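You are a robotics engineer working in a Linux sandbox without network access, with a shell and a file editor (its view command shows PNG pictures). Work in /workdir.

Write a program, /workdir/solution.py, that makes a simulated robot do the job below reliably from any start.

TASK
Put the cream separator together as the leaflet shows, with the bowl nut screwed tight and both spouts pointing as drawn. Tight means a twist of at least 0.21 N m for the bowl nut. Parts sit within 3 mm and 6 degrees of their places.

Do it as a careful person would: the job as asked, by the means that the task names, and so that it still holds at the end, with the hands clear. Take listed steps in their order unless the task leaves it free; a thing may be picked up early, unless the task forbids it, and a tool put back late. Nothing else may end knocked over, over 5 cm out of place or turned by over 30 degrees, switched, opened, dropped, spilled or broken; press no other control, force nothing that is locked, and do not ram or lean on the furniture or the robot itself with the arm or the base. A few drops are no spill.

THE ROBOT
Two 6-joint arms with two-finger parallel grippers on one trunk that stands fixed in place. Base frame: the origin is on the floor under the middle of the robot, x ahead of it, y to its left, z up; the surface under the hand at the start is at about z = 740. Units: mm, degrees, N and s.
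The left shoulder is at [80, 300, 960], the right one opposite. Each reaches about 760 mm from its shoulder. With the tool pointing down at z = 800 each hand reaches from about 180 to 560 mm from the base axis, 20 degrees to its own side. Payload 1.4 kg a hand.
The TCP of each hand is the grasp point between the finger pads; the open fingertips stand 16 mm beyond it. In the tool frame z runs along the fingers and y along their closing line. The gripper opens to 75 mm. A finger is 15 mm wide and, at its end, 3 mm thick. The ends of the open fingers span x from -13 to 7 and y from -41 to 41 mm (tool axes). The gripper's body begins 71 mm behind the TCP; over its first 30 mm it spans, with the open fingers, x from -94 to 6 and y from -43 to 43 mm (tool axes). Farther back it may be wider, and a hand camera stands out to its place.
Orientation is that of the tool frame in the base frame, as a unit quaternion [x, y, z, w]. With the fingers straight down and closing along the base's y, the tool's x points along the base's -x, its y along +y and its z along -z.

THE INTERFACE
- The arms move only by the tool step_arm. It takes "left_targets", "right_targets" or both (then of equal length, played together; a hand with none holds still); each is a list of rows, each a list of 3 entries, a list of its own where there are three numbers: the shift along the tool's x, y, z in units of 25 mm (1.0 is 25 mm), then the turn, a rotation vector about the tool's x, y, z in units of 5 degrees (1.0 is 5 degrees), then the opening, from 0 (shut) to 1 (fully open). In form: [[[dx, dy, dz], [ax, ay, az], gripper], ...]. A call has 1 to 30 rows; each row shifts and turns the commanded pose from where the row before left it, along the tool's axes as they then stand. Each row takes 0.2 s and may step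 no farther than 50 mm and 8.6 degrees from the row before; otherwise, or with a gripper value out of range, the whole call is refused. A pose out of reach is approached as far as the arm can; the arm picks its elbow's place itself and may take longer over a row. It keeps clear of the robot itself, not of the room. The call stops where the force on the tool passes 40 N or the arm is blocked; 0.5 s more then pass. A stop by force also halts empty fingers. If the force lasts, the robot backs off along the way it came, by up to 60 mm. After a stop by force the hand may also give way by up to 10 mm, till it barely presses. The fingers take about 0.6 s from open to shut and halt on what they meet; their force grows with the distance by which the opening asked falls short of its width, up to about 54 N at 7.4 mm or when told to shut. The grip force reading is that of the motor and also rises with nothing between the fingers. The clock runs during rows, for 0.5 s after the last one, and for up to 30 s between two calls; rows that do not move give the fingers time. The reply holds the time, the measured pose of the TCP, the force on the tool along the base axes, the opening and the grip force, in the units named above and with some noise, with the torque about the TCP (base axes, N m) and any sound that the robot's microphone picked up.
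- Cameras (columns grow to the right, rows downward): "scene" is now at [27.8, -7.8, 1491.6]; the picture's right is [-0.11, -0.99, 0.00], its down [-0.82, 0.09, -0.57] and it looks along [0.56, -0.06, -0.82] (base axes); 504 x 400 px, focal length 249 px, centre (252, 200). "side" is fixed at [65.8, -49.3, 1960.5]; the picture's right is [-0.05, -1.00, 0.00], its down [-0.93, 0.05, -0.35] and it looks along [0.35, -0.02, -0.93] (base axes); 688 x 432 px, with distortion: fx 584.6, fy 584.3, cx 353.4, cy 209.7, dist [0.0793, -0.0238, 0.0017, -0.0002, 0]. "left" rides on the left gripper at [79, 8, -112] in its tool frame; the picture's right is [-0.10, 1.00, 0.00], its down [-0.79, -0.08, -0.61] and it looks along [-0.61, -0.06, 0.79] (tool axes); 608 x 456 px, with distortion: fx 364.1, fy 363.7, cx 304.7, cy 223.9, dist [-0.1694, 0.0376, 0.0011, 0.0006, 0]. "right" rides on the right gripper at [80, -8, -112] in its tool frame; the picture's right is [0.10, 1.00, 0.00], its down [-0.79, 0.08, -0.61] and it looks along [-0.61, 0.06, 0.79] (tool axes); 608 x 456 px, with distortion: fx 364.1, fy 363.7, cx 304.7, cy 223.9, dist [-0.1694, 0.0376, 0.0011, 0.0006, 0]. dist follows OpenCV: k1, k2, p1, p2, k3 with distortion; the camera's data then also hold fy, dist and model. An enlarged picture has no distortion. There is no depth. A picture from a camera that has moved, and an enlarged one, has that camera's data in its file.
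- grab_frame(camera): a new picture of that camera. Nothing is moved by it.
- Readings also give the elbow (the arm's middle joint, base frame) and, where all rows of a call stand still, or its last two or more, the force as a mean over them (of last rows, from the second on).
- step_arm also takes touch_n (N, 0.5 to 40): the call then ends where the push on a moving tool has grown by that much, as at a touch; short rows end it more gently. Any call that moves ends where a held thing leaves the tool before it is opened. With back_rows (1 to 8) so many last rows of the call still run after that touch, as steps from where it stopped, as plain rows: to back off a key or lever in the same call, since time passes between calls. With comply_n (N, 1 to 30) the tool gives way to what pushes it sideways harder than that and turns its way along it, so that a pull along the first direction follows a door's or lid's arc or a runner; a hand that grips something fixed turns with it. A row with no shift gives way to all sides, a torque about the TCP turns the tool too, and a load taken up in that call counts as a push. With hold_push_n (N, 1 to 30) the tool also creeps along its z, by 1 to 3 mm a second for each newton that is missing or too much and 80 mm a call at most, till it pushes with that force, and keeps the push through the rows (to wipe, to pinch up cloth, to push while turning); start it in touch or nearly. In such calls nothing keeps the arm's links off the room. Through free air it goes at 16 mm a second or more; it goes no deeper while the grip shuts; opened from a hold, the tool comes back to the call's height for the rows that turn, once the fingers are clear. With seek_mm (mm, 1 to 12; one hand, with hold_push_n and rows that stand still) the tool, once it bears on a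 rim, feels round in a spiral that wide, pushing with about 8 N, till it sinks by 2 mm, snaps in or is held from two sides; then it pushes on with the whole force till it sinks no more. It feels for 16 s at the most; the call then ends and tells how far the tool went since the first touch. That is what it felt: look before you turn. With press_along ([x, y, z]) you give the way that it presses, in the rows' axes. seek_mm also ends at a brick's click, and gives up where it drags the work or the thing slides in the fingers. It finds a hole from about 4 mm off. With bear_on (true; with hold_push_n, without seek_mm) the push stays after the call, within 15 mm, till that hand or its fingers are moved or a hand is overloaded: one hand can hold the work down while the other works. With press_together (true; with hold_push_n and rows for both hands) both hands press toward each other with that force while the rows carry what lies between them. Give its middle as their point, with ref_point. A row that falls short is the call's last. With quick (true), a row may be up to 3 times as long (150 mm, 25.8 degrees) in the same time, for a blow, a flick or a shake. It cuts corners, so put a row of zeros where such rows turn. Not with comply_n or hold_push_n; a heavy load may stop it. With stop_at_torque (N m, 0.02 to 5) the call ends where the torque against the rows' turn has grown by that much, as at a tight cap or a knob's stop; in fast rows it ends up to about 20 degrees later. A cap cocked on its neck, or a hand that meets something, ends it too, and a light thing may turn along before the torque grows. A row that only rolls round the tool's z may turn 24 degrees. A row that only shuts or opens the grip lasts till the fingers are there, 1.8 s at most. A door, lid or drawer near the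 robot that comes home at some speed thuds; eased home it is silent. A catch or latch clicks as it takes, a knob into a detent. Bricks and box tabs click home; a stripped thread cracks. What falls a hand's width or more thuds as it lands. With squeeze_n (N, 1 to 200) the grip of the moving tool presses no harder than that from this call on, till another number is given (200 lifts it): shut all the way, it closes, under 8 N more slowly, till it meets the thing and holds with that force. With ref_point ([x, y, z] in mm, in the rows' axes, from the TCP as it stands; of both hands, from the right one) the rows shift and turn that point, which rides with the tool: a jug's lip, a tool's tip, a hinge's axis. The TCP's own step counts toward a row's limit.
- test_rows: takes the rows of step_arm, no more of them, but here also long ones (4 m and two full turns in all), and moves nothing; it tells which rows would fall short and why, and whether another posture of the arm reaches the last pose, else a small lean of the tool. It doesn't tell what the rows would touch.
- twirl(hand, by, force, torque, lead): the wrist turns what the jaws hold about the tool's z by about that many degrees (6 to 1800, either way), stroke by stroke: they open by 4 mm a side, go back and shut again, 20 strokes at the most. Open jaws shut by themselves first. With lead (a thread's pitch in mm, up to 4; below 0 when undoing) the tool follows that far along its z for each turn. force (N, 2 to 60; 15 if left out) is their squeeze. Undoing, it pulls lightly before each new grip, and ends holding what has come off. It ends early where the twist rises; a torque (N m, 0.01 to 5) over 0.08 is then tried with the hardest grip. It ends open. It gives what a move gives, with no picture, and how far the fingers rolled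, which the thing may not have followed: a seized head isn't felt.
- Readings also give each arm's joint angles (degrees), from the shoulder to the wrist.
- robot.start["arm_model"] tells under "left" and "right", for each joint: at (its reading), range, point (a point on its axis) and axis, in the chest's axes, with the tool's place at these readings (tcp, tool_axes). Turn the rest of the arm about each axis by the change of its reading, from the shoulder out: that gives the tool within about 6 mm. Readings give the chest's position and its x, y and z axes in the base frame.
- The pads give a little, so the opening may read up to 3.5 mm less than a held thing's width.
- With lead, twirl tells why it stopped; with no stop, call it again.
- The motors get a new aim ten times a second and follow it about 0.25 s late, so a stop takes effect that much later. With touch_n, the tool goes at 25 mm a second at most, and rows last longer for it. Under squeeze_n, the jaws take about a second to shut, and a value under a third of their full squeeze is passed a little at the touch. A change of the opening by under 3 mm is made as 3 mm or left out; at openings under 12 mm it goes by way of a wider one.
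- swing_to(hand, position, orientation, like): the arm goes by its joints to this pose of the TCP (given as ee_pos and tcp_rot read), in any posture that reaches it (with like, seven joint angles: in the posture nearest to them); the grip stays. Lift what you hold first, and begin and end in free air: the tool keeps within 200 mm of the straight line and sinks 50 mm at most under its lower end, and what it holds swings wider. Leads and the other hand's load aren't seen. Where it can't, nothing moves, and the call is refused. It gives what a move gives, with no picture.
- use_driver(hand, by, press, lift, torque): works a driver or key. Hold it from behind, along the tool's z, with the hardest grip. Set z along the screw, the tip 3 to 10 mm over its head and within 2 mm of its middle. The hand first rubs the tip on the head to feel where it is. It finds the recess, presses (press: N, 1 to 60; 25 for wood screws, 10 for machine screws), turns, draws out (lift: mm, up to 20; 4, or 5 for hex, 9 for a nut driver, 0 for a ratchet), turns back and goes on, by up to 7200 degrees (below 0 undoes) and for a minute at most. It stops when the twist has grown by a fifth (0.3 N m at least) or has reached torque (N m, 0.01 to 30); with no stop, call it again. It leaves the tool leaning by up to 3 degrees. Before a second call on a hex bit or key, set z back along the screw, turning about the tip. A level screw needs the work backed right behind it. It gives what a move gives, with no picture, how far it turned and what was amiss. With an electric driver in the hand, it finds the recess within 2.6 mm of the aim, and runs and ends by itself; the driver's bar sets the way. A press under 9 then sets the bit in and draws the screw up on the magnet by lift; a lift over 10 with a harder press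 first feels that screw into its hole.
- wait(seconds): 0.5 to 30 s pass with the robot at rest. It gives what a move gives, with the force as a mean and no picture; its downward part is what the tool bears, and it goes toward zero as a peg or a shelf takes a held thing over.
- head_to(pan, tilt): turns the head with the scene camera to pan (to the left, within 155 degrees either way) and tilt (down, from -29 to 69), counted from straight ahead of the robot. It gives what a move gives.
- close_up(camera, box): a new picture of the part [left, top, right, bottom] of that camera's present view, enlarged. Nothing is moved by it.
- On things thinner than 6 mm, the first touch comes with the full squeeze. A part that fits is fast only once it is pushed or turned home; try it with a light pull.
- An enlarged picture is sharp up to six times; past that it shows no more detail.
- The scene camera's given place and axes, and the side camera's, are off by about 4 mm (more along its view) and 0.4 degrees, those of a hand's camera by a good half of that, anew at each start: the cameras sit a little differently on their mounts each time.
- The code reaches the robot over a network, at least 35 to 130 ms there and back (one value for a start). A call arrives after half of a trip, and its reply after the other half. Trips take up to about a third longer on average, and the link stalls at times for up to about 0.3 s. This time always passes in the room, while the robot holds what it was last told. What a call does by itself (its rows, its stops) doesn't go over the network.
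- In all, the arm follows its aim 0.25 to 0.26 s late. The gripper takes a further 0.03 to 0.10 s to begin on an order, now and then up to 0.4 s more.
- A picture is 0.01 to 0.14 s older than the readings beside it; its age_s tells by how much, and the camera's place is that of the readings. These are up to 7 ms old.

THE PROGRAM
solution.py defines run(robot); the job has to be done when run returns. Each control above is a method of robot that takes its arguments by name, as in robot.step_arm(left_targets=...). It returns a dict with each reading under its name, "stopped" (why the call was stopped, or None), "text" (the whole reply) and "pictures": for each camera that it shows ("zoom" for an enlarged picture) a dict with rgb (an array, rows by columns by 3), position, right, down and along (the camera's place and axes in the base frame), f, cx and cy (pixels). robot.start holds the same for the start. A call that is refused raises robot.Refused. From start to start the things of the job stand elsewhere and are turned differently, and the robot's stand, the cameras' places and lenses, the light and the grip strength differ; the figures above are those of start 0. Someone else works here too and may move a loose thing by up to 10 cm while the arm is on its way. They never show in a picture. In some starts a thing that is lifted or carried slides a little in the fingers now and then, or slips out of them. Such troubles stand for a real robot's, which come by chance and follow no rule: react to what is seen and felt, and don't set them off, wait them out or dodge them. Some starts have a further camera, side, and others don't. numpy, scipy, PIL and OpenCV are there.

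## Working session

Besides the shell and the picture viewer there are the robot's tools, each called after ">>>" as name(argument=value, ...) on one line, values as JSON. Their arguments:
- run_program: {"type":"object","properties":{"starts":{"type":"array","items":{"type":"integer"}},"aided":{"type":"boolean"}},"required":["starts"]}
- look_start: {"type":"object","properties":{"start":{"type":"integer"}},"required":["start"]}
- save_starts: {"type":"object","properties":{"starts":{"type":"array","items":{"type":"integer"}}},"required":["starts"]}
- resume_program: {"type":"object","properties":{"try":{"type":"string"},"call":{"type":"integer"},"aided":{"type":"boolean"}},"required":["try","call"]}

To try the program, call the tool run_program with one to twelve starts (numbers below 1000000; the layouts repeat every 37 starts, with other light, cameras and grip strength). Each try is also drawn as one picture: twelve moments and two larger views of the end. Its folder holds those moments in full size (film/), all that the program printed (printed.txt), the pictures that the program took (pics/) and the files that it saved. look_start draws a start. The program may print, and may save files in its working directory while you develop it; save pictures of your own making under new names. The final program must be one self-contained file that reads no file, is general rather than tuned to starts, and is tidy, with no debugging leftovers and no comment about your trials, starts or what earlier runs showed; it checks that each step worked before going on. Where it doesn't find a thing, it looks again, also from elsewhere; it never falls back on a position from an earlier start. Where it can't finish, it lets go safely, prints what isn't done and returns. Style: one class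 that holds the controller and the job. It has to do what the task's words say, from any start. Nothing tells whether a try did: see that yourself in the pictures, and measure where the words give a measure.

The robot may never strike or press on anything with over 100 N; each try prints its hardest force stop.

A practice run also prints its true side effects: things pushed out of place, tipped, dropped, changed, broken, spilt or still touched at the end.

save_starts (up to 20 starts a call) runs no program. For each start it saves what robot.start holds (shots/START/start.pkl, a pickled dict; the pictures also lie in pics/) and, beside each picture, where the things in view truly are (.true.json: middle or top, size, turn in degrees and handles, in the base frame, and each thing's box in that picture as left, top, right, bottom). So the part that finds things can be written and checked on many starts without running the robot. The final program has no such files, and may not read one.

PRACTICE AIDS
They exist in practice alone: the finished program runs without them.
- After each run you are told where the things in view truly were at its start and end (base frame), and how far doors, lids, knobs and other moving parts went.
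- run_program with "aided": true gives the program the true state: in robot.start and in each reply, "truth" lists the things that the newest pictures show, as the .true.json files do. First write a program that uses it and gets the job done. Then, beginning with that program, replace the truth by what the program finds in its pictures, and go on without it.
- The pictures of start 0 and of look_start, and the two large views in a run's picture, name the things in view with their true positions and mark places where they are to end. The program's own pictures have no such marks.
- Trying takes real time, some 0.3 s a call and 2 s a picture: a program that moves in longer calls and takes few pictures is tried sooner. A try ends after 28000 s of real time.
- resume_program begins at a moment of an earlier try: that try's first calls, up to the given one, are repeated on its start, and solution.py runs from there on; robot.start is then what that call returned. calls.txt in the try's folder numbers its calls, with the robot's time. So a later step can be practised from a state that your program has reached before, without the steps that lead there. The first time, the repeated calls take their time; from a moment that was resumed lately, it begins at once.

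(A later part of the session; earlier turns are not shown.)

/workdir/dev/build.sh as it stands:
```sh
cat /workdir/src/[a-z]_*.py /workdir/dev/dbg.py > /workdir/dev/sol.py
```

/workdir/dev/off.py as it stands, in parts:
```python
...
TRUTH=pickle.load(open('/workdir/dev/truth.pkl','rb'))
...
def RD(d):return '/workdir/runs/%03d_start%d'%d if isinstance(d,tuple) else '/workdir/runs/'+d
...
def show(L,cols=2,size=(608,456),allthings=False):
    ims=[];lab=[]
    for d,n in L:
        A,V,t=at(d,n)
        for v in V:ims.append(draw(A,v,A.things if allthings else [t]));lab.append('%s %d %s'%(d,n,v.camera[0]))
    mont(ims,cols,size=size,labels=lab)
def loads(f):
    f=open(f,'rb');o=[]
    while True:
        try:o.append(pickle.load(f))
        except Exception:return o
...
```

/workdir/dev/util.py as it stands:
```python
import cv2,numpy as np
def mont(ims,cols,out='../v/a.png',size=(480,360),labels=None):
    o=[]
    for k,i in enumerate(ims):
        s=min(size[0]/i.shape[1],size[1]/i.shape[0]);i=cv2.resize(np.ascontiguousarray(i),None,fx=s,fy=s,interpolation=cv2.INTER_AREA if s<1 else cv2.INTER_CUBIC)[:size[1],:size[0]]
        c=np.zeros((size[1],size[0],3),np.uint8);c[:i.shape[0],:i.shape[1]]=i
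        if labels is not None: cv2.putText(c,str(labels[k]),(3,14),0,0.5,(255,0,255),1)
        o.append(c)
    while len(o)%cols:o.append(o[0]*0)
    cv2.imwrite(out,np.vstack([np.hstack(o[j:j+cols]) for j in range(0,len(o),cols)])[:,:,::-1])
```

```bash
cd /workdir/dev; cp -r ../src ../src_026; for s in 25 3 27 28 29 30 31 32; do echo "== $s: $(grep -c '!!' ../runs/026_start$s/log.txt) troubles"; grep -E '!!|-> False|tuck_in|aim |search|inspect|tumble|relay|Traceback|TEXT' ../runs/026_start$s/log.txt | cut -c1-140; done; python stats_.py 026
```

```text
== 25: 2 troubles
#721 951s    tighten -> False
#759 985s    tighten -> False
#907 1147s   !! grip RuntimeError('the fingers missed it')
#911 1153s   !! grip RuntimeError('it is not where it was expected')
#913 1156s  search float
#925 1160s     tumble pic918 0.5759837 [321.1  55.5 755.2] lean 160 dir 4 cpu 2
#925 1160s     tumble pic918 0.04213731 [ 374.6 -367.5  783.5] lean 59 dir -20 cpu 2
#925 1160s     tumble pic918 0.07946696 [ 396.5 -250.9  771.4] lean 137 dir -166 cpu 2
#925 1160s     tumble pic918 0.0 [ 313.4 -376.   766. ] lean 5 dir -30 cpu 2
#925 1160s     tumble pic918 0.06828701 [ 332.7 -221.3  769. ] lean 144 dir 77 cpu 2
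#925 1160s     tumble pic918 0.018085968 [ 319.8 -293.9  780.6] lean 107 dir -158 cpu 2
#925 1160s   inspect pic918 float
#929 1181s      tumble pic930 0.5791885 [325.5  55.8 750.5] lean 0 dir -158 cpu 2
== 3: 0 troubles
#687 955s    tighten -> False
== 27: 0 troubles
#699 929s    tighten -> False
#736 961s    tighten -> False
#776 995s    tighten -> False
#840 1062s  accept milk -> False
== 28: 3 troubles
#104 190s   !! grip RuntimeError('the fingers missed it')
#137 229s  accept ring -> False
#137 229s  tuck_in ring
#475 615s   !! grip RuntimeError('the fingers missed it')
#479 620s   !! grip RuntimeError('it is not where it was expected')
#481 623s  search hood
#493 626s     tumble pic486 0.455732 [ 482.2 -511.8  769.7] lean 0 dir 42 cpu 2
#493 626s     tumble pic486 0.38879457 [415.9 -67.5 910.5] lean 155 dir 11 cpu 2
#493 626s     tumble pic486 0.27262384 [ 502.1 -533.5  771.7] lean 91 dir -48 cpu 2
#493 626s     tumble pic486 0.29277012 [ 467.6 -491.9  772.2] lean 177 dir 52 cpu 2
#493 626s     tumble pic486 0.21363458 [ 488.4 -505.7  781.7] lean 31 dir 176 cpu 2
#493 626s     tumble pic486 0.0 [ 575.9 -500.9  770. ] lean 3 dir 124 cpu 2
#493 626s   inspect pic486 hood
#497 648s      tumble pic498 0.55173373 [ 482.4 -511.9  769.4] lean 0 dir 177 cpu 2
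#705 941s    tighten -> False
== 29: 3 troubles
#63 140s   !! grip RuntimeError('it is not where it was expected')
#65 143s  search bottom
#75 147s     tumble pic68 0.42376065 [ 581.  -184.8  780.5] lean 0 dir -90 cpu 1
#75 147s     tumble pic68 0.10388353 [ 564.4 -132.8  760.2] lean 115 dir 51 cpu 1
#75 147s     tumble pic68 0.36916724 [ 595.9 -189.3  770.2] lean 98 dir -17 cpu 1
#75 147s     tumble pic68 0.3436585 [ 572.6 -192.4  764.7] lean 121 dir -37 cpu 1
#75 147s     tumble pic68 0.42345667 [ 581.1 -184.9  780.3] lean 0 dir -88 cpu 1
#75 147s     tumble pic68 0.23948371 [ 462.4 -132.3  878.8] lean 147 dir 27 cpu 1
#75 147s   inspect pic68 bottom
#79 161s      tumble pic80 0.48511454 [ 582.1 -185.1  779. ] lean 0 dir 159 cpu 2
#680 904s    tighten -> False
#880 1136s   lower -> False
#897 1152s   lower -> False
#909 1165s   lower -> False
#909 1165s   !! put_on RuntimeError('it does not go on')
#924 1181s   lower -> False
#936 1194s   lower -> False
#949 1208s   lower -> False
#949 1208s   !! put_on RuntimeError('it does not go on')
== 30: 3 troubles
#141 248s  accept ring -> False
#141 248s  tuck_in ring
#154 265s  accept ring -> False
#154 265s  tuck_in ring
#172 295s    !! work_fingers RuntimeError('stopped in row 1 (right hand): the held thing left the tool; the commanded pose is now the measur
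#322 466s   lower -> False
#735 991s    tighten -> False
#772 1025s    tighten -> False
#830 1087s  accept milk -> False
#904 1169s  accept cream -> False
#946 1222s   !! grip RuntimeError('the fingers missed it')
#950 1229s   !! grip RuntimeError('it is not where it was expected')
#952 1231s  search chamber
#964 1236s     tumble pic957 0.6458831 [365.5 -13.7 762.5] lean 0 dir -167 cpu 1
#964 1236s     tumble pic957 0.08134548 [338.9 286.7 800.7] lean 118 dir -180 cpu 1
#964 1236s     tumble pic957 0.19155249 [345.7   2.5 794.3] lean 141 dir 109 cpu 1
#964 1236s     tumble pic957 0.07869374 [340.6 218.2 795.6] lean 64 dir 0 cpu 1
#964 1236s     tumble pic957 0.22872399 [329.9 -13.1 786.6] lean 155 dir -178 cpu 1
#964 1236s     tumble pic957 0.24990766 [364.4  -8.1 785.8] lean 158 dir 42 cpu 1
#964 1236s   inspect pic957 chamber
#968 1251s      tumble pic969 0.67911464 [366.7 -13.8 759.6] lean 0 dir 101 cpu 3
#1078 1379s   lower -> False
== 31: 2 troubles
#663 884s    tighten -> False
#778 1026s   !! grip RuntimeError('the fingers missed it')
#782 1033s   !! grip RuntimeError('it is not where it was expected')
#784 1035s  search chamber
#796 1040s     tumble pic789 0.5968272 [501.7 114.4 762.1] lean 0 dir -9 cpu 1
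#796 1040s     tumble pic789 0.23961146 [473.9 111.9 775.9] lean 167 dir 100 cpu 1
#796 1040s     tumble pic789 0.056780044 [387.6 336.7 796.8] lean 59 dir 1 cpu 1
#796 1040s     tumble pic789 0.15062018 [517.6 108.1 795.2] lean 94 dir -1 cpu 1
#796 1040s     tumble pic789 0.18018621 [475.3  87.  787.6] lean 149 dir -54 cpu 1
#796 1040s     tumble pic789 0.22788784 [504.8 111.8 799. ] lean 108 dir 10 cpu 1
#796 1040s   inspect pic789 chamber
#800 1053s      tumble pic801 0.52759093 [503.4 114.8 759.8] lean 3 dir -28 cpu 2
#906 1183s   lower -> False
#923 1200s   lower -> False
#941 1217s   lower -> False
== 32: 0 troubles
#144 239s  accept ring -> False
#144 239s  tuck_in ring
#154 254s  accept ring -> False
#154 254s  tuck_in ring
#717 998s    tighten -> False
bottom   8 min(min,max,mean) [0.52 0.54 0.54] xy 0.5 z 0.5 0.6 0.8 lean 0.3 | held [0.51 0.51 0.52] near [0.45 0.46 0.48]
ring     8 min(min,max,mean) [0.57 0.64 0.6 ] xy 1.1 z -0.1 0.0 0.2 lean 1.1 | held [0.26 0.3  0.38] near [0.52 0.61 0.64]
cone     8 min(min,max,mean) [0.49 0.58 0.53] xy 0.9 z -0.1 0.1 0.2 lean 0.8 | held [0.42 0.42 0.43] near [0.5  0.52 0.53]
disc     56 min(min,max,mean) [0.33 0.51 0.46] xy 1.5 z 0.2 0.5 0.8 lean 0.5 | held [0.41 0.43 0.43] near [0.56 0.62 0.63]
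neck     8 min(min,max,mean) [0.53 0.62 0.6 ] xy 1.3 z -0.2 -0.1 0.2 lean 1.0 | held [0.49 0.52 0.53] near [0.7  0.73 0.74]
hood     8 min(min,max,mean) [0.44 0.61 0.57] xy 0.9 z 0.2 0.3 0.4 lean 0.3 | held [0.42 0.47 0.47] near [0.48 0.48 0.5 ]
nut      123 min(min,max,mean) [0.38 0.49 0.48] xy 1.3 z -11.5 -5.5 0.1 lean 0.8 | held [0.46 0.47 0.48] near [0.47 0.52 0.6 ]
milk     8 min(min,max,mean) [0.54 0.64 0.59] xy 1.3 z -0.2 -0.1 0.1 lean 0.4 | held [0.49 0.49 0.52] near [0.57 0.57 0.63]
cream    8 min(min,max,mean) [0.52 0.54 0.53] xy 2.1 z -0.3 -0.1 0.1 lean 0.4 | held [0.45 0.47 0.52] near [0.4  0.47 0.53]
chamber  8 min(min,max,mean) [0.33 0.45 0.44] xy 2.3 z -0.5 -0.1 0.0 lean 0.4 | held [0.36 0.37 0.4 ] near [0.49 0.5  0.52]
float    8 min(min,max,mean) [0.   0.62 0.32] xy 3.3 z -0.2 -0.1 0.1 lean 0.6 | held [0.42 0.45 0.46] near [0.48 0.52 0.52]
tank     8 min(min,max,mean) [0.39 0.52 0.49] xy 4.1 z -1.2 -0.5 -0.4 lean 0.9 | held [0.32 0.33 0.34] near [0.29 0.32 0.32]
plug     8 min(min,max,mean) [0.34 0.61 0.48] xy 1.4 z 0.3 0.9 1.7 lean 0.8 | held [0.28 0.32 0.35] near [0.55 0.6  0.62]
```

View /workdir/runs/026_start27/film.png

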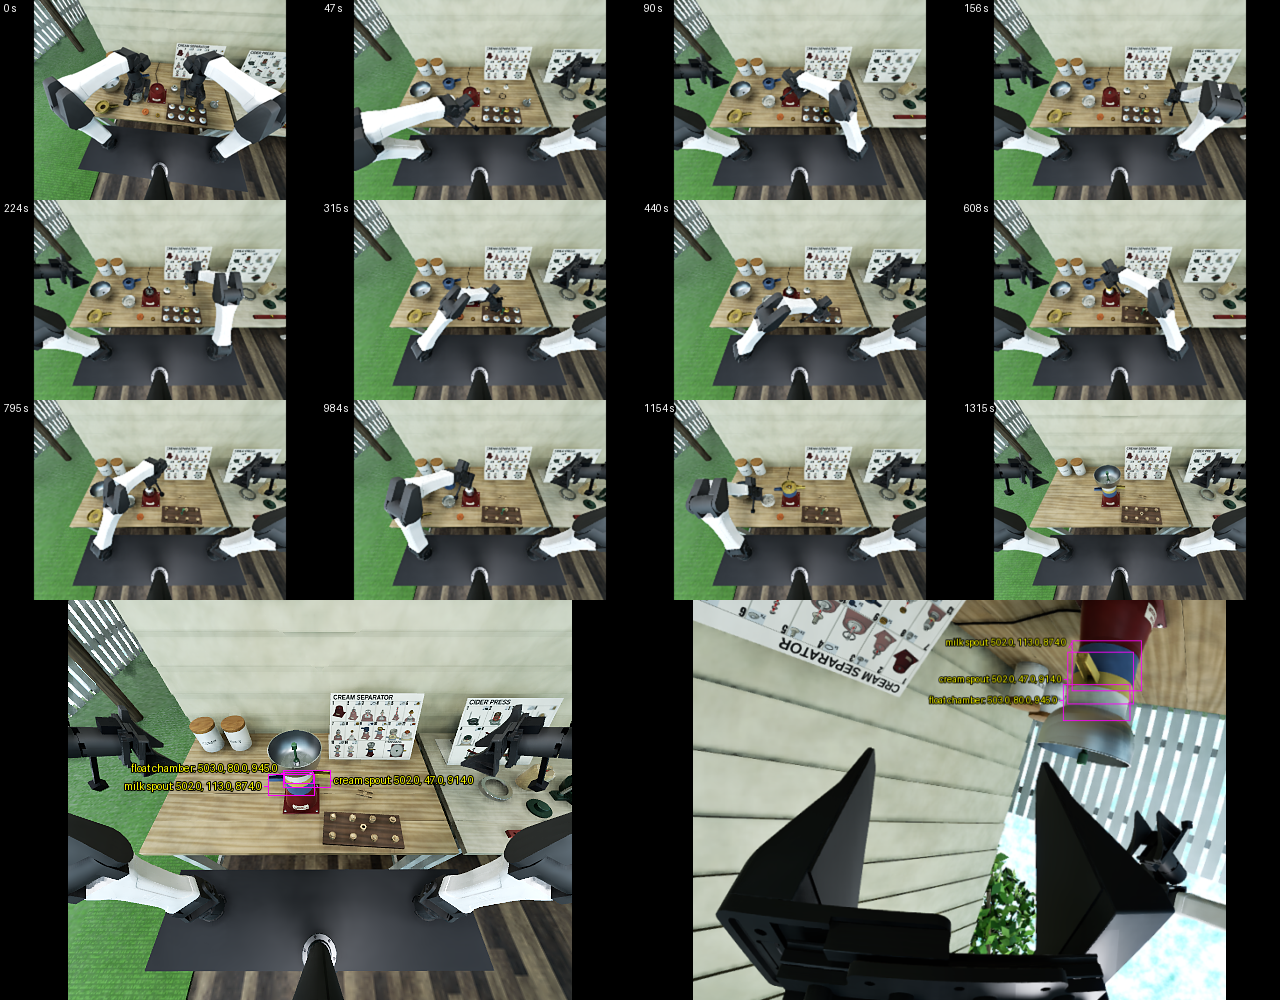

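```bash
cd /workdir/runs; sed -n '/install plug/,$p' 026_start29/log.txt | grep -v "  at \|work_fingers" | cut -c1-150 | head -70; echo; sed -n '/install plug/,$p' 026_start29/log.txt | grep "  at " | head -22 | cut -c1-130
```

```text
#969 1226s install plug
#969 1226s  plan plug -> r t40 s0 h-50 y80 c1.7
#969 1226s  grip plug r t40 s0 h-50 y80 c1.7
#972 1235s     see plug pic973 0.69 [-120.2 -299.2   15.9] lean [0. 0.] d [-0.4  0.1 -0.1] 0
#975 1239s     settle 2 [-0.4  0.3 -1. ] [0.1 0.4 0.2]
#977 1241s     settle 1 [-0.6  0.2 -0.5] [-0.1  0.3 -0.1]
#981 1246s     see plug pic982 0.62 [-120.6 -298.6   41.3] lean [ 1.5 -1.8] d [-0.3  0.7 -1.1] 2
#981 1246s  put_on plug r t40 s0 h-50 y80 c1.7
#982 1252s   align plug r t40 s0 h-50 y80 c1.7 260
#984 1252s      stack [-0.9 -0.9  0.4] [ 0.7 -0.9 -0. ] mi [ 0.2 -0. ] 1.9 cr [0.4 0.5] 0.1 ch [0.7 1.7] fl [ 0.7 -1. ] ta [0.3 1.7]
#984 1252s      see plug pic985 0.48 0.54 [  1.8  -4.7 272.2] lean [-1.4 -0. ] d [0.9 0.7 0.2] 1
#991 1259s      settle 6 [-0.1  0.4 -0.1] [0.  0.3 0.2]
#991 1259s   align plug r t40 s0 h-50 y80 c1.7 255
#993 1259s      stack [-0. -0.  0.] [-0.2 -0.  -0.1] mi [0.3 0.1] 1.8 cr [0.4 0.6] 0.1 ch [0.6 1.9] fl [ 0.7 -1. ] ta [0.2 1.7]
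#993 1259s      see plug pic994 0.48 0.52 [  0.3   0.5 260.3] lean [-0.3 -0. ] d [ 0.1 -0.2  0.2] 0
#997 1264s      settle 3 [0.5 0.4 0.1] [-0.3 -0.2 -0.1]
#997 1264s   lower plug [447.3 -69.3 980.1]
#1002 1268s   lower -> True
#1002 1268s   press_home plug 24
#1004 1270s      push [ -3.4  -1.3 231.1] lean [ 0.2 -0. ] F[-2.6 -2.  10.1] T[-0.04, 0.07, 0.02] o16.8
#1005 1272s      push [ -5.   -2.3 229. ] lean [0.7 0.2] F[ 0.   0.1 13.6] T[-0.01, -0.02, -0.01] o16.8
#1006 1274s      push [ -7.6  -4.2 222.8] lean [1.7 0.8] F[ 0.7  0.3 18.7] T[-0.11, -0.1, 0.0] o16.8
#1007 1275s      push [ -8.3  -4.9 217.3] lean [2.2 1.2] F[ 1.6  1.5 21.9] T[-0.17, -0.05, -0.01] o16.8
#1008 1277s      push [ -4.7  -1.9 226.2] lean [0.8 0.4] F[-0.3 -0.5 11.3] T[0.0, -0.03, 0.04] o16.8
#1009 1278s      push [ -2.   -0.4 229.9] lean [ 0.  -0.2] F[0.8 0.3 3.6] T[-0.07, 0.13, 0.02] o16.8
#1009 1278s   centre plug
#1011 1278s      stack [ 0.5  0.6 -0.2] [-0.1  0.5  0.3] mi [ 0.4 -0. ] 0.8 cr [-0.3  1.2] 0.1 ch [-1.   1.5] fl [ 0.7 -1. ] ta [-0.8  1.5]
#1011 1278s      see plug pic1012 0.27 0.54 [ -3.2  -0.2 229.8] lean [0.8 0.1] d [-1.1 -0.2 -0.4] 1
#1015 1283s      settle 4 [-0.2 -1.1  0.1] [ 0.1 -0.1  0.1]
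#1017 1283s      stack [-0.3 -0.4  0.3] [-0.2 -0.3  0. ] mi [-0.1 -0.1] 0.8 cr [0.5 0.8] 0.1 ch [1.  1.8] fl [ 0.7 -1. ] ta [-0.2 -0.6]
#1017 1283s      see plug pic1018 0.32 0.53 [  0.3   0.5 230. ] lean [0.4 0.2] d [ 0.3 -0.3  0.4] 0
#1017 1283s   let_go plug
#1022 1288s     stack [-0.   0.  -0.1] [ 0.  -0.4 -0. ] mi [0.4 0.1] 0.6 cr [0.2 1.1] 0.1 ch [0.7 2.1] fl [ 0.7 -1. ] ta [0.9 1.7]
#1022 1288s     see plug pic1023 0.42 0.63 [ -0.1   0.7 229.9] lean [0.6 0.4]
#1022 1288s  accept plug -> True
#1025 1292s   stack [-0.1 -0.2  0.1] [-0.5 -0.1  0.1] mi [-0. -0.] 0.8 cr [0.2 0.8] 0.5 ch [0.7 1.7] fl [ 0.7 -1. ] ta [ 0.7 -1.1] pl [0.1 0.8]
#1027 1292s   stack [0. 0. 0.] [-0.  0.  0.] mi [-0.  0.] 0.9 cr [0.3 0.8] 0.6 ch [0.7 1.8] fl [ 0.7 -1. ] ta [ 0.4 -1.8] pl [0.2 1. ]

#998 1264s      at [  1.2   0.4 254.2] lean [-0.  -0.2] F[0.8 0.6 0.5] T[0.03, 0.01, -0.01] o16.8
#999 1265s      at [  2.3   0.4 248. ] lean [-0.   0.1] F[3.1 1.3 1.9] T[-0.01, 0.07, 0.03] o16.8
#1000 1266s      at [  1.1  -0.5 243.8] lean [0.1 0.2] F[2.  0.4 1.3] T[-0.02, 0.05, 0.03] o16.8
#1001 1267s      at [  0.5   0.6 241.5] lean [-0.1 -0.2] F[3.8 1.  2.6] T[-0.02, 0.03, -0.01] o16.8
```

```bash
cd /workdir/runs; for s in 25 3 27 28 29 30 31 32; do echo "== $s"; awk '/install milk/{p=1} p&&/accept.*True/{print prev} /see /{prev=$0}' 026_start$s/log.txt | sed 's/ \+/ /g; s/.*see //; s/pic[0-9]* [0-9. -]* \[/[/; s/lean.*//' | tr '\n' ' '; echo; sed -n '/centre/,$p' 026_start$s/log.txt | grep -E "see plug|settle" | sed 's/ \+/ /g' | cut -c1-100; tail -1 026_start$s/log.txt | sed 's/ \+/ /g'| cut -c1-200; done
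```

```text
== 25
milk [ 0.6 0.3 104.9]  cream [ 0.5 0.1 157.1]  chamber [ 0.1 -1.4 183.7]  float [ 1.6 -0.3 193.6]  tank [ 2. -1.8 218.8]  plug [ 0.1 -0.6 229.3]  
#1040 1308s see plug pic1041 0.48 0.23 [ 5.3 -2.7 231. ] lean [-4.2 3.1] d [ 6.5 -3.5 1.7] 6
#1043 1312s settle 3 [-3.2 2.2 -0.4] [0.4 0.5 0.1]
#1045 1312s see plug pic1046 0.47 0.16 [ 1.8 -1.7 231.3] lean [-4.5 3.7] d [-1.3 0.6 -0.1] 0
#1049 1317s settle 4 [ 0.3 0.1 -0.6] [-0. 0.1 -0. ]
#1051 1317s see plug pic1052 0.43 0.13 [ 1.9 -1.6 231.5] lean [-5.9 4.4] d [ 2.9 -1.7 0.3] 2
#1053 1320s settle 2 [-0.4 0.5 -1. ] [ 0.1 0.2 -0. ]
#1058 1323s see plug pic1059 0.63 0.34 [ 0.1 -0.6 229.3] lean [ 0.6 -0.2]
#1063 1328s stack [ 0. 0.1 -0. ] [0. 0.1 0.1] mi [-0.4 -0.1] 1.6 cr [ 0.1 -0.5] 0.3 ch [ 0.2 -0.9] fl [ 0. -1.4] ta [ 0.3 -2.2] pl [-0. -0.3]
== 3
milk [ -0.3 -0.9 104.8]  cream [ 1.7 -1.3 156.7]  chamber [ 1.5 1.1 183.7]  float [ 1.9 -0. 193.7]  tank [ 1.3 1. 219.6]  plug [ -1.1 0. 230.7]  
#929 1255s see plug pic930 0.34 0.50 [ 0.4 1.8 230.6] lean [-0.7 -0.1] d [0.2 0.1 0.3] 1
#933 1260s settle 4 [-0.4 -1.1 -0.2] [-0.1 0.2 0.1]
#935 1260s see plug pic936 0.35 0.50 [ 0.3 1.5 230.7] lean [-0.9 -0.7] d [-0.1 0.6 0. ] 0
#939 1265s settle 4 [-0.2 -0.7 0.2] [-0. -0.1 0.2]
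#941 1265s see plug pic942 0.34 0.49 [ -0.6 1. 230.5] lean [-0.1 -0.6] d [-1. 0.1 -0.2] 1
#945 1270s settle 4 [0.8 0.3 0. ] [-0.1 -0. 0.1]
#950 1274s see plug pic951 0.47 0.61 [ -1.1 0. 230.7] lean [-0.2 -0.3]
#955 1278s stack [-0. -0. 0.] [ 0. -0. -0.] mi [0.9 0.7] 0.1 cr [1. 1.4] 0.4 ch [1.2 2.5] fl [1.1 0.9] ta [ 0.8 -0.5] pl [-0.7 -1.6]
== 27
milk [ 1.1 -0.3 104.8]  cream [ 0.5 0.5 156.9]  chamber [ 1.3 -1.3 183.5]  float [ 0.7 -0.2 193.6]  tank [ 4. -0.8 219.6]  plug [ 1. 0.3 229.4]  
#1048 1298s see plug pic1049 0.56 0.24 [ 0.9 1. 230.1] lean [ 0.7 -0.8] d [-1.2 1.4 -0.1] 1
#1052 1302s settle 4 [-0.8 -1. -0.2] [-0.1 0.1 -0.1]
#1054 1302s see plug pic1055 0.56 0.21 [ 0.7 0.5 230.2] lean [ 0.8 -0.3] d [-0.2 -0.8 0. ] 1
#1059 1308s see plug pic1060 0.65 0.40 [ 1. 0.3 229.4] lean [ 0.7 -0.4]
#1064 1312s stack [-0. 0.1 -0. ] [-0. 0. -0.1] mi [ 0.8 -0.7] 1.0 cr [1.1 1. ] 0.2 ch [ 2.2 -1.5] fl [ 1. -0.5] ta [ 3.5 -0.7] pl [2.1 0.6]
== 28
milk [ 0.5 -0.5 104.9]  cream [ -1. -1.6 156.9]  chamber [ -1.6 1.6 183.9]  float [ -0.6 -0. 193.8]  tank [ -1.6 -0.1 219.1]  plug [ -0.1 0.7 230.6]  
#971 1246s see plug pic972 0.24 0.59 [ -2.9 0.4 230.5] lean [-0.8 -0.2] d [-0.3 -0.4 0.3] 0
#975 1251s settle 4 [ 0.5 -0.6 -0.1] [ 0.1 -0.1 0.1]
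#977 1251s see plug pic978 0.25 0.59 [ -0.9 0.8 230.8] lean [-1. -0.4] d [ 0. -0.2 0.2] 0
#981 1256s settle 4 [-0.2 -0.8 -0. ] [-0. -0.2 0.1]
#983 1256s see plug pic984 0.25 0.57 [ 0.2 1. 230.6] lean [-0.8 -0.5] d [ 0.1 0. -0. ] 0
#988 1261s see plug pic989 0.39 0.68 [ -0.1 0.7 230.6] lean [-0.6 -0.1]
#993 1265s stack [0. 0. 0.] [ 0. 0. -0.] mi [0.2 0.1] 0.7 cr [0. 1.4] 0.1 ch [0.8 1.7] fl [-1. 0.6] ta [-0.2 -0.9] pl [-0.5 1.2]
== 29
milk [ -0.6 -1.2 105.1]  cream [ 0.6 -0.6 156.9]  chamber [ 1. 0.8 183.8]  float [ -0.1 -1.7 193.6]  tank [ 0.2 0.7 218.8]  plug [ -0.1 0.7 229.9]  
#1011 1278s see plug pic1012 0.27 0.54 [ -3.2 -0.2 229.8] lean [0.8 0.1] d [-1.1 -0.2 -0.4] 1
#1015 1283s settle 4 [-0.2 -1.1 0.1] [ 0.1 -0.1 0.1]
#1017 1283s see plug pic1018 0.32 0.53 [ 0.3 0.5 230. ] lean [0.4 0.2] d [ 0.3 -0.3 0.4] 0
#1022 1288s see plug pic1023 0.42 0.63 [ -0.1 0.7 229.9] lean [0.6 0.4]
#1027 1292s stack [0. 0. 0.] [-0. 0. 0.] mi [-0. 0.] 0.9 cr [0.3 0.8] 0.6 ch [0.7 1.8] fl [ 0.7 -1. ] ta [ 0.4 -1.8] pl [0.2 1. ]
== 30
milk [ 0. 0.4 104.9]  cream [ -0.5 1.4 157. ]  chamber [ 0.2 1. 183.9]  float [ 2.3 1.4 193.9]  tank [ 0.9 -1.9 219.6]  plug [ 0.6 -0.8 229.7]  
#1134 1443s see plug pic1135 0.23 0.61 [ -4.2 -2.7 229.6] lean [0.9 0.3] d [-0.9 -0.7 0. ] 1
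#1138 1447s settle 4 [-0.6 0.3 0. ] [-0. 0.2 -0.1]
#1140 1447s see plug pic1141 0.23 0.60 [ 0.9 -0.6 230. ] lean [0.1 0.1] d [ 0.5 -0.2 0.2] 1
#1145 1453s see plug pic1146 0.39 0.65 [ 0.6 -0.8 229.7] lean [0.7 0.4]
#1150 1457s stack [ 0. 0. -0.] [-0. 0.1 0.1] mi [-0.3 0.2] 0.6 cr [0.6 0.6] -0.1 ch [1.2 1.1] fl [0.2 0.8] ta [ 1.5 -1.5] pl [1.4 0.4]
== 31
milk [ 1.1 0.5 104.8]  cream [ 0.4 -0.8 156.9]  chamber [ 0.9 -0.1 184. ]  float [ 3.2 0.7 193.8]  tank [ 1.9 -3. 219.4]  plug [ 0.2 -1.4 229.9]  
#985 1269s see plug pic986 0.27 0.48 [ 0.8 -1.3 230.1] lean [ 0.3 -0.5] d [ 0.7 0.6 -0. ] 1
#989 1273s settle 4 [-0.4 0.8 0.1] [ 0. -0. -0.1]
#991 1273s see plug pic992 0.28 0.49 [ 0.6 -0.9 230.1] lean [ 0.3 -0.3] d [-0.1 0. -0.1] 0
#996 1279s see plug pic997 0.45 0.64 [ 0.2 -1.4 229.9] lean [ 0.6 -0.1]
#1001 1283s stack [0. 0. 0.] [-0. 0. 0.] mi [ 0.9 -0.4] -0.5 cr [1.5 0.6] -0.1 ch [ 2.3 -0.9] fl [0.8 0.1] ta [ 1.6 -2.9] pl [ 1. -1.2]
== 32
milk [ -0.9 -0.1 104.9]  cream [ -0.2 -1.3 156.8]  chamber [ -0.3 -2. 183.9]  float [ 1.4 1.1 193.8]  tank [ 0.6 -1.2 219.6]  plug [ -0.3 -1.2 230.3]  
#969 1294s see plug pic970 0.62 0.15 [ -1.6 0.4 230.2] lean [ 0.3 -0.5] d [-0.1 0.5 0.6] 0
#972 1298s settle 3 [0. 0.3 0.2] [-0. 0. 0.1]
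#974 1298s see plug pic975 0.62 0.15 [ 0.3 -0.6 230.3] lean [-0.1 -0.3] d [0.1 0. 0. ] 0
#979 1304s see plug pic980 0.70 0.42 [ -0.3 -1.2 230.3] lean [-0.2 -0.4]
#984 1308s stack [-0. 0. -0.1] [ 0. -0. -0.] mi [-0.3 -1.1] -0.1 cr [ 0.5 -0.6] 0.1 ch [ 1. -2.2] fl [ 0.3 -0.7] ta [ 1.6 -1.3] pl [ 0.1 -1.3]
```

```bash
cd /workdir/dev; cat cups.py; cat > t.py <<'EOF'
from off import *
for s in (25,3,27,28,29,30,31,32):
    T=loads(RD((26,s))+'/truth.pkl')
    print(s,[(t['name'],t['centre']) for t in T[-1][1] if 'disc' not in t['name']], len(T[-1][1]))
print(T[-1][1][0])
EOF
NB=1 python t.py
```

```text
from off import *
import sys,re
def track(d,names=('milk spout','cream spout','float chamber','float','milk tank')):
    A=Assembler.__new__(Assembler);last={};o=[];thaw(A,snaps(RD(d))[0][2])
    ax=np.array([round(spot(A.base)[0]/50)*50,round((spot(A.base)[1]-30)/50)*50+30])
    ev=[(int(l.split()[0][1:]),' '.join(l.split()[2:4])) for l in open(RD(d)+'/log.txt') if re.match(r'#\d+ \d+s +(grip|align|lower|let_go|press_home|centre|aim)',l)]
    for m,tr,held in loads(RD(d)+'/truth.pkl'):
        ch=[]
        for t in tr or []:
            if t['name'] in names:
                f=foot(t);p=np.r_[f[:2]-ax,t['yaw']*('spout' in t['name'])];k=t['name'].split()[0 if 'spout' in t['name'] else -1]
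                if norm(p[:2])<10 and k not in held and norm(p-last.get(k,99))>.7:last[k]=p;ch.append('%s %s'%(k[:2],','.join('%.0f'%x for x in (p if p[2] else p[:2]))))
        if ch:o.append('#%d %s: '%(m,[e for n,e in ev if n<m][-1].replace(' right','').replace(' left',''))+'; '.join(ch))
    print(d,' | '.join(o))
for s in eval(sys.argv[2]):track((int(sys.argv[1]),s))
25 [('bowl bottom', [500.0, 30.0, 886.0]), ('rubber ring', [501.0, 30.0, 853.0]), ('distributor cone', [501.0, 30.0, 882.0]), ('bowl hood', [501.0, 30.0, 884.0]), ('milk spout', [501.0, 64.0, 874.0]), ('cream spout', [500.0, -3.0, 914.0]), ('float chamber', [501.0, 29.0, 945.0]), ('float', [501.0, 31.0, 947.0])] 16
3 [('bowl bottom', [500.0, -120.0, 886.0]), ('rubber ring', [501.0, -119.0, 853.0]), ('distributor cone', [500.0, -120.0, 882.0]), ('bowl hood', [500.0, -119.0, 884.0]), ('milk spout', [501.0, -87.0, 874.0]), ('cream spout', [502.0, -153.0, 914.0]), ('float chamber', [501.0, -119.0, 945.0]), ('float', [502.0, -120.0, 947.0])] 16
27 [('bowl bottom', [500.0, 80.0, 886.0]), ('rubber ring', [499.0, 80.0, 853.0]), ('distributor cone', [500.0, 79.0, 882.0]), ('bowl hood', [499.0, 80.0, 884.0]), ('milk spout', [502.0, 113.0, 874.0]), ('cream spout', [502.0, 47.0, 914.0]), ('float chamber', [503.0, 80.0, 945.0]), ('float', [502.0, 80.0, 947.0])] 16
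28 [('bowl bottom', [450.0, -70.0, 886.0]), ('rubber ring', [450.0, -69.0, 853.0]), ('distributor cone', [450.0, -71.0, 882.0]), ('bowl hood', [449.0, -71.0, 884.0]), ('milk spout', [451.0, -37.0, 874.0]), ('cream spout', [451.0, -102.0, 914.0]), ('float chamber', [451.0, -68.0, 945.0]), ('float', [452.0, -69.0, 947.0])] 16
29 [('bowl bottom', [450.0, -70.0, 886.0]), ('rubber ring', [451.0, -71.0, 853.0]), ('distributor cone', [450.0, -70.0, 882.0]), ('bowl hood', [451.0, -70.0, 884.0]), ('milk spout', [451.0, -38.0, 874.0]), ('cream spout', [450.0, -102.0, 914.0]), ('float chamber', [451.0, -69.0, 945.0]), ('float', [450.0, -69.0, 947.0])] 16
30 [('bowl bottom', [500.0, -120.0, 886.0]), ('rubber ring', [499.0, -121.0, 853.0]), ('distributor cone', [500.0, -120.0, 882.0]), ('bowl hood', [500.0, -120.0, 884.0]), ('milk spout', [500.0, -88.0, 874.0]), ('cream spout', [501.0, -154.0, 914.0]), ('float chamber', [502.0, -120.0, 945.0]), ('float', [502.0, -121.0, 947.0])] 16
31 [('bowl bottom', [500.0, -70.0, 886.0]), ('rubber ring', [499.0, -70.0, 853.0]), ('distributor cone', [499.0, -70.0, 882.0]), ('bowl hood', [500.0, -71.0, 884.0]), ('milk spout', [501.0, -37.0, 874.0]), ('cream spout', [502.0, -103.0, 914.0]), ('float chamber', [503.0, -71.0, 945.0]), ('float', [501.0, -71.0, 947.0])] 16
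32 [('bowl bottom', [450.0, 80.0, 886.0]), ('rubber ring', [450.0, 81.0, 853.0]), ('distributor cone', [450.0, 80.0, 882.0]), ('bowl hood', [450.0, 81.0, 884.0]), ('milk spout', [450.0, 112.0, 874.0]), ('cream spout', [450.0, 45.0, 914.0]), ('float chamber', [451.0, 79.0, 945.0]), ('float', [452.0, 80.0, 947.0])] 16
{'name': 'bowl bottom', 'centre': [450.0, 80.0, 886.0], 'size': [70.0, 70.0, 80.0], 'yaw': -97.0, 'tilt': 0, 'foot_top_z': [846.0, 926.0]}
```

```bash
cd /workdir/dev; NB=1 python cups.py 26 '(25,3,27,28,29,30,31,32)'; cat > t.py <<'EOF'
from off import *
from collections import Counter
c=Counter()
for s in (25,3,27,28,29,30,31,32):
    for n,tr,held in loads(RD((26,s))+'/truth.pkl'):
        for t in tr or []:c[t['name']]+=1
print(c)
print(Counter(t['name'] for s in TRUTH for t in TRUTH[s]) if isinstance(TRUTH,dict) else '')
EOF
NB=1 python t.py; sed -n '/install tank/,/install plug/p' ../runs/026_start29/log.txt | grep -v "work_fingers" | sed 's/ \+/ /g'| cut -c1-140 | head -60
```

```text
(26, 25) #829 let_go milk: mi 1,0,88 | #863 let_go cream: cr 1,0,-90 | #897 let_go chamber: cr 1,-1,-90; ch 0,-1 | #964 let_go float: fl 2,1 | #1002 let_go tank: ch 2,-1; fl 3,0 | #1039 centre plug: cr 0,0,-90; ch -1,0; fl -1,3 | #1044 centre plug: ch -1,1 | #1050 centre plug: mi -0,1,88; cr -2,1,-90; ch -3,2; fl -3,4 | #1057 let_go plug: cr 0,0,-90; ch 1,-1; fl 1,1
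(26, 3) #748 let_go milk: mi -1,-1,89 | #791 let_go cream: mi 1,0,90; cr 1,-1,-89 | #819 let_go chamber: cr 1,-0,-89; ch 2,0 | #856 let_go float: fl 2,-1 | #891 let_go tank: ch 1,1; fl 2,0
(26, 27) #839 let_go milk: mi 0,-1,-166 | #875 let_go milk: mi 1,0,88 | #910 let_go cream: cr 1,0,-90 | #935 let_go chamber: ch 2,-1 | #964 let_go float: fl 1,-1 | #1003 let_go tank: cr 2,0,-90; ch 3,0; fl 2,0
(26, 28) #784 let_go milk: mi 1,-1,90 | #824 let_go cream: mi 0,-1,90; cr -1,-1,-89 | #856 let_go chamber: ch -1,0 | #890 let_go float: fl 0,0 | #970 centre plug: cr -1,-0,-89; ch 0,1 | #976 centre plug: cr 0,0,-90; fl 1,1 | #982 centre plug: mi 1,0,90; cr 1,1,-90; ch 1,2; fl 2,1
(26, 29) #739 let_go milk: mi 0,-1,89 | #774 let_go cream: cr 1,0,-90 | #803 let_go chamber: cr 1,-1,-90; ch 2,-1 | #842 let_go float: fl 1,-2 | #968 let_go tank: cr 0,1,-90; ch 1,1; fl 0,1 | #1010 centre plug: cr -1,0,-90; ch -1,0; fl -2,-1 | #1016 centre plug: cr 0,1,-90; ch 1,1; fl 0,1
(26, 30) #829 let_go milk: mi 0,-0,78 | #862 let_go milk: mi 0,1,89 | #903 let_go cream: mi -1,0,89; cr 1,-1 | #920 grip cream: mi 0,0,89 | #936 let_go cream: mi -1,0,89; cr -1,2,-90 | #993 let_go chamber: cr 0,2,-90; ch 0,1 | #1029 let_go float: fl 2,1 | #1093 let_go tank: mi 0,0,89; cr 1,-1,-90; ch 1,-1; fl 3,-1 | #1133 centre plug: mi -1,-1,89; cr -1,-1,-90; ch -2,-2; fl -2,-2 | #1139 centre plug: cr 1,-1,-90; ch 2,0; fl 2,-1
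(26, 31) #731 let_go milk: mi 1,0,90 | #766 let_go cream: cr 1,-1,-90 | #828 let_go chamber: ch 1,-1 | #868 let_go float: fl 3,0 | #908 align tank: ch 2,0; fl 4,0 | #925 align tank: cr 3,-0,-91; ch 3,0; fl 5,1 | #945 let_go tank: cr 2,0,-90; ch 3,-1; fl 1,-1
(26, 32) #795 let_go milk: mi -1,0,89 | #824 let_go cream: mi -1,-1,89; cr 0,-2,-90 | #852 let_go chamber: ch 0,-2 | #892 let_go float: cr 0,-1,-90; ch 0,-1; fl 1,1 | #973 centre plug: cr 0,-2,-90; ch 1,-1; fl 2,0
Counter({'cone disc': 11144, 'bowl bottom': 1592, 'rubber ring': 1592, 'distributor cone': 1592, 'necked disc': 1592, 'bowl hood': 1592, 'milk spout': 1592, 'cream spout': 1592, 'float chamber': 1592, 'float': 1592})
Counter({'cone disc': 259, 'bowl bottom': 37, 'rubber ring': 37, 'distributor cone': 37, 'necked disc': 37, 'bowl hood': 37, 'milk spout': 37, 'cream spout': 37, 'float chamber': 37, 'float': 37})
#843 1092s install tank
#843 1092s plan tank -> l t45 s-1 h-10 y-60 c2.0
#843 1092s grip tank l t45 s-1 h-10 y-60 c2.0
#845 1098s see tank pic846 0.48 [ 29.2 407.2 -0.1] lean [0. 0.] d [ 1.6 0.3 -0.1] 0
#849 1102s settle 3 [ 0.7 -0.2 0.8] [ 0. -0.1 -0. ]
#851 1104s settle 1 [ 0.1 0.1 -0.2] [ 0.1 0.1 -0. ]
#855 1108s see tank pic856 0.35 [ 20.6 404.1 14.6] lean [1.7 1. ] d [ 3.4 -2.6 -2.4] 1
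#855 1108s put_on tank l t45 s-1 h-10 y-60 c2.0
#856 1113s align tank l t45 s-1 h-10 y-60 c2.0 260
#858 1113s stack [-0.1 0.2 -0.2] [-0.2 0.3 0. ] mi [-0.1 -0.2] 0.4 cr [ 0.4 -0.6] 0.2 ch [ 0.8 -1.4] fl [-0.1 -0.9]
#858 1113s see tank pic859 0.45 0.19 [ -0.7 5.9 270.8] lean [0.4 0.1] d [0.6 1.7 0.3] 1
#864 1119s settle 5 [0.6 0. 0.1] [0.1 0.1 0.1]
#864 1119s align tank l t45 s-1 h-10 y-60 c2.0 234
#867 1121s stack [ 0.1 -0.4 0.2] [ 0. 0. -0.] mi [-0.1 -0.3] 0.3 cr [ 0.4 -0.9] 0.1 ch [1.3 0.2] fl [-0.1 -0.4]
#867 1121s see tank pic868 0.49 0.30 [ -1.6 -2. 231.4] lean [ 0.5 -0.3] d [-1.1 -1.4 -1.7] 1
#871 1125s settle 4 [-0.4 0.4 -0.9] [ 0. -0. 0.2]
#871 1125s lower tank [447.8 -70.2 960. ]
#872 1126s at [ 0.4 0.6 230.9] lean [ 0.1 -0.1] F[ 2.7 -2.6 0.7] T[-0.02, 0.2, -0.02] o3.2
#873 1127s at [ 1.4 0.8 228.8] lean [-0.1 0. ] F[ 0.8 0. -2.4] T[-0.04, 0.14, -0.02] o3.2
#874 1127s at [ 1.6 0.6 226.4] lean [-0.1 0.1] F[ 1.5 -0.9 -1. ] T[-0.04, 0.14, -0.02] o3.2
#875 1128s at [ 2.4 -1.3 226.5] lean [-0.3 0.4] F[ 0.8 -1.5 -0.5] T[0.02, 0.16, -0.01] o3.2
#876 1129s at [ 2.3 -1.1 227.2] lean [-0.8 0.9] F[ 1.1 -0.6 -0.5] T[-0.03, 0.14, 0.02] o3.2
#877 1131s at [ 2.4 -0.3 227. ] lean [-0.5 0.4] F[0.2 0.3 0.2] T[0.0, 0.13, -0.03] o3.2
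#878 1133s at [ 2.6 0.4 226.4] lean [-0.3 0.1] F[ 0. 0.8 -1.3] T[-0.02, 0.11, -0.01] o3.2
#879 1135s at [ 2.3 -1.4 226.4] lean [-0.4 0.1] F[ 1.3 -1.3 -0.1] T[0.05, 0.1, 0.02] o3.2
#880 1136s lower -> False
#880 1136s align tank l t45 s-1 h-10 y-60 c2.0 234
#883 1137s stack [1.4 0.3 1.2] [ 0. -0. -0.1] mi [-0.1 0.2] 0.3 cr [ 0.5 -1.2] 0.0 ch [1.2 0.1] fl [-0.5 -0.9]
#883 1137s see tank pic884 0.50 0.28 [ 3.8 -0.9 230.4] lean [-0.6 -0.1] d [ 0.6 -1.3 -0.2] 0
#889 1142s settle 6 [ 0.2 -0.4 -1.4] [ 0. -0.2 -0. ]
#889 1142s lower tank [447.8 -70.3 960. ]
#890 1143s at [ 1.1 0. 232.3] lean [0.1 0.1] F[ 1.2 -0.5 -1.6] T[-0.04, 0.19, 0.01] o3.2
#891 1144s at [ 1.2 0.4 227.5] lean [ 0.1 -0.1] F[ 2.2 -0.8 -1.3] T[-0.04, 0.13, -0.02] o3.2
#892 1145s at [ 3.3 -1.8 227.2] lean [-0.4 0.4] F[ 2.3 -1.4 0.7] T[0.02, 0.16, 0.0] o3.2
#893 1146s at [ 3.7 -1.3 227.1] lean [-0.6 0.5] F[ 0.2 0.3 -1.9] T[-0.03, 0.11, -0.02] o3.2
#894 1148s at [ 3.8 -1. 227.5] lean [-0.7 0.6] F[ 0.1 -0.9 -0.3] T[0.04, 0.07, 0.0] o3.2
#895 1150s at [ 1.4 -1.9 227.3] lean [-0.3 0.1] F[ 0.8 -1.3 0.5] T[0.01, 0.08, -0.02] o3.2
#896 1152s at [ 0.8 0.4 227.1] lean [-0.2 0.1] F[ 0.2 0.2 -1.3] T[-0.02, 0.07, -0.01] o3.2
#897 1152s lower -> False
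#897 1152s align tank l t45 s-1 h-10 y-60 c2.0 234
#900 1153s stack [-0.3 -0.1 0.1] [ 0. 0. -0.] mi [-0. 0.1] 0.2 cr [ 0.5 -1.2] 0.0 ch [1.3 0.2] fl [-0.1 -0.3]
#900 1153s see tank pic901 0.50 0.27 [ 2.8 -2.9 230.4] lean [-0.3 0.2] d [ 0.7 -1.3 0.6] 0
#901 1156s settle 0 [ 0.5 -0.1 0.7] [-0.2 -0.2 0.2]
#901 1156s lower tank [447.8 -70.1 960. ]
#902 1156s at [ 0.7 0.1 229.5] lean [ 0.1 -0.2] F[ 2.5 -1.6 -0.6] T[-0.03, 0.17, -0.02] o3.2
#903 1157s at [ 1.8 -0.8 228. ] lean [-0. -0.] F[ 1. -1.6 -0.8] T[0.0, 0.12, -0.01] o3.2
#904 1158s at [ 1.4 -1.1 228.2] lean [-0.4 0.5] F[ 2.5 -3.4 0.4] T[0.02, 0.11, -0.04] o3.2
#905 1159s at [ 2.4 -0.9 227.3] lean [-0.5 0.5] F[-0.4 0.1 1.3] T[0.08, 0.07, 0.04] o3.2
#906 1160s at [ 2. 0.2 228. ] lean [-0.4 0.4] F[-1.5 0.6 -2.6] T[0.0, 0.06, -0.01] o3.2
#907 1162s at [ 1.8 -1.2 227.7] lean [-0.3 0.3] F[-0.1 0. -1.4] T[0.0, 0.06, 0.0] o3.2
#908 1164s at [ 2.5 -1.5 227.4] lean [-0.3 0.1] F[ 0.7 -1.5 0.3] T[-0.02, 0.12, -0.02] o3.2
#909 1165s lower -> False
#909 1165s !! put_on RuntimeError('it does not go on')
#909 1165s recover tank
#910 1167s put_on tank l t45 s-1 h-10 y-60 c2.0
#910 1167s align tank l t45 s-1 h-10 y-60 c2.0 234
#912 1167s stack [-0.8 1.6 -1.7] [-0. -0. -0.] mi [-0.1 -0. ] 0.3 cr [ 0.5 -1.1] 0.2 ch [ 1. -0.4] fl [ 0. -1.8]
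#912 1167s see tank pic913 0.49 0.29 [ 0. 3.5 241. ] lean [ 0.5 -0.5] d [-0.7 2.4 0. ] 1
#915 1170s settle 2 [-0.1 -0.6 -0.8] [ 0.1 -0. 0.1]
#915 1170s lower tank [447.5 -70.8 960. ]
```

```bash
cd /workdir/dev; grep -n '"tank": shape' -A3 ../src/b_shapes.py; cat > t.py <<'EOF'
from off import *
show([((26,29),884),((26,29),901)],2,size=(760,570),allthings=True)
EOF
python t.py; ls ../runs/026_start29/pics | wc -l; cat prof.py | head -60
```

```text
92:    "tank": shape("steel", [(47.8, 0), (49.6, 0), (52, 3.1), (52, 6.5), (56.2, 6.5), (65.3, 12), (74.2, 21), (80.8, 33), (85, 48),
93-                            (86.5, 63), (86.6, 82), (87.7, 82.2), (87.8, 84), (85.3, 84), (84.5, 63), (79, 34), (66, 14.5), (56, 9),
94-                            (9.6, 9), (9.6, 26.5), (7.3, 26.5), (5.7, 25), (5.7, 6), (48, 6), (47.8, 0)],
95-                  smooth=(0, 4, 5, 6, 7, 8, 9, 10, 14, 15, 16, 17, 21)),
492
PROF={
'base':[(0,0),(76,8),(56,108),(56,120),(52,120),(52,110),(13,110),(13,118),(7,118),(7,125),(3.5,131),(0,131)],
'bottom':[(0,0),(35,0),(35,11),(33,11),(32,4),(10.5,4),(10.5,17),(7.5,17),(7.5,64),(7,78),(5.5,80),(0,80)],
'ring':[(26.5,0),(31,0),(31,4),(26.5,4),(26.5,0.1)],
'cone':[(0,0),(24,0.5),(15,8),(11,8),(11,35),(9,39),(8,39),(8,5)],
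'disc':[(0,0),(25.7,0.5),(16,10),(12,10),(12,8)],
'neck':[(0,0),(25.7,0.5),(16,10),(14.5,10),(14.5,21),(12,21),(12,8)],
'hood':[(0,0),(31.5,0),(31.5,35),(17,48),(17,58),(16,59),(8,59),(8,56)],
'nut':[(0,0),(16,0),(16,12),(15,13),(7,13),(7,0)],
'float':[(0,0),(24,0),(29,3),(29,11),(26,14),(7,14),(7,25),(6,26),(0,26)],
'milk':[(50,0),(51,6),(56,6),(56,59),(53,59),(52,46),(26,55),(26,53)],
'cream':[(50,0),(51,6),(56,6),(56,34),(53,34),(52,18),(22,24),(22,22)],
'chamber':[(0,0),(50,0),(51,6),(56,6),(56,43),(53,43),(52,10),(34,10),(34,16),(31,16),(31,10),(5,10),(5,6)],
'tank':[(0,0),(50,0),(56,7),(72,22),(82,45),(86,75),(84,75),(80,45),(70,24),(50,10),(10,10),(10,25),(7,25),(7,5)],
}
PROF['plug']=[(0,0),(5,0),(6,15),(11,15),(11,17),(5.5,22),(5.5,70),(10,76),(10,95),(8.5,97),(0,97)]
PROF['socket']=[(13,12),(13,37),(7,37)]
PROF['peg']=[(9,12),(9,36),(7.5,38),(0,38)]
PROF['base'][1]=(72,8)
PROF['base']=[(0,0),(72,8),(56,106),(56,117),(52.5,117),(51.5,108),(12,108),(12,115),(6.2,115),(6.2,123),(2.8,129),(0,129)]
PROF['bottom']=[(0,0),(35,0),(35,10),(33.5,10),(32.5,3),(11,3),(11,16),(7,16),(7,64),(7,78),(5.5,80),(0,80)]
PROF['disc']=[(0,0),(26,1),(15.3,10),(11,10),(11,8)]
PROF['neck']=[(0,0),(26,1),(15.3,10),(13.4,10),(13.4,21),(11,21),(11,8)]
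PROF['hood']=[(0,0),(31.3,0),(31.3,35),(17.5,47),(17.5,59),(7.3,59),(7.3,56)]
PROF['nut']=[(0,0),(16,0),(16,11),(15,12),(7,12),(7,0)]
PROF['float']=[(0,0),(27,0),(29,2.5),(29,10),(26,13),(7,13),(7,25),(6,26),(0,26)]
PROF['plug']=[(0,0),(5,0),(6,14),(10,14),(10,16),(4.5,20),(4.5,64),(9,70),(9,90),(8,92),(0,92)]
PROF['socket']=[(12,12),(12,35),(7,35)]
PROF['peg']=[(9.5,12),(9.5,35),(7.5,38),(0,38)]
```

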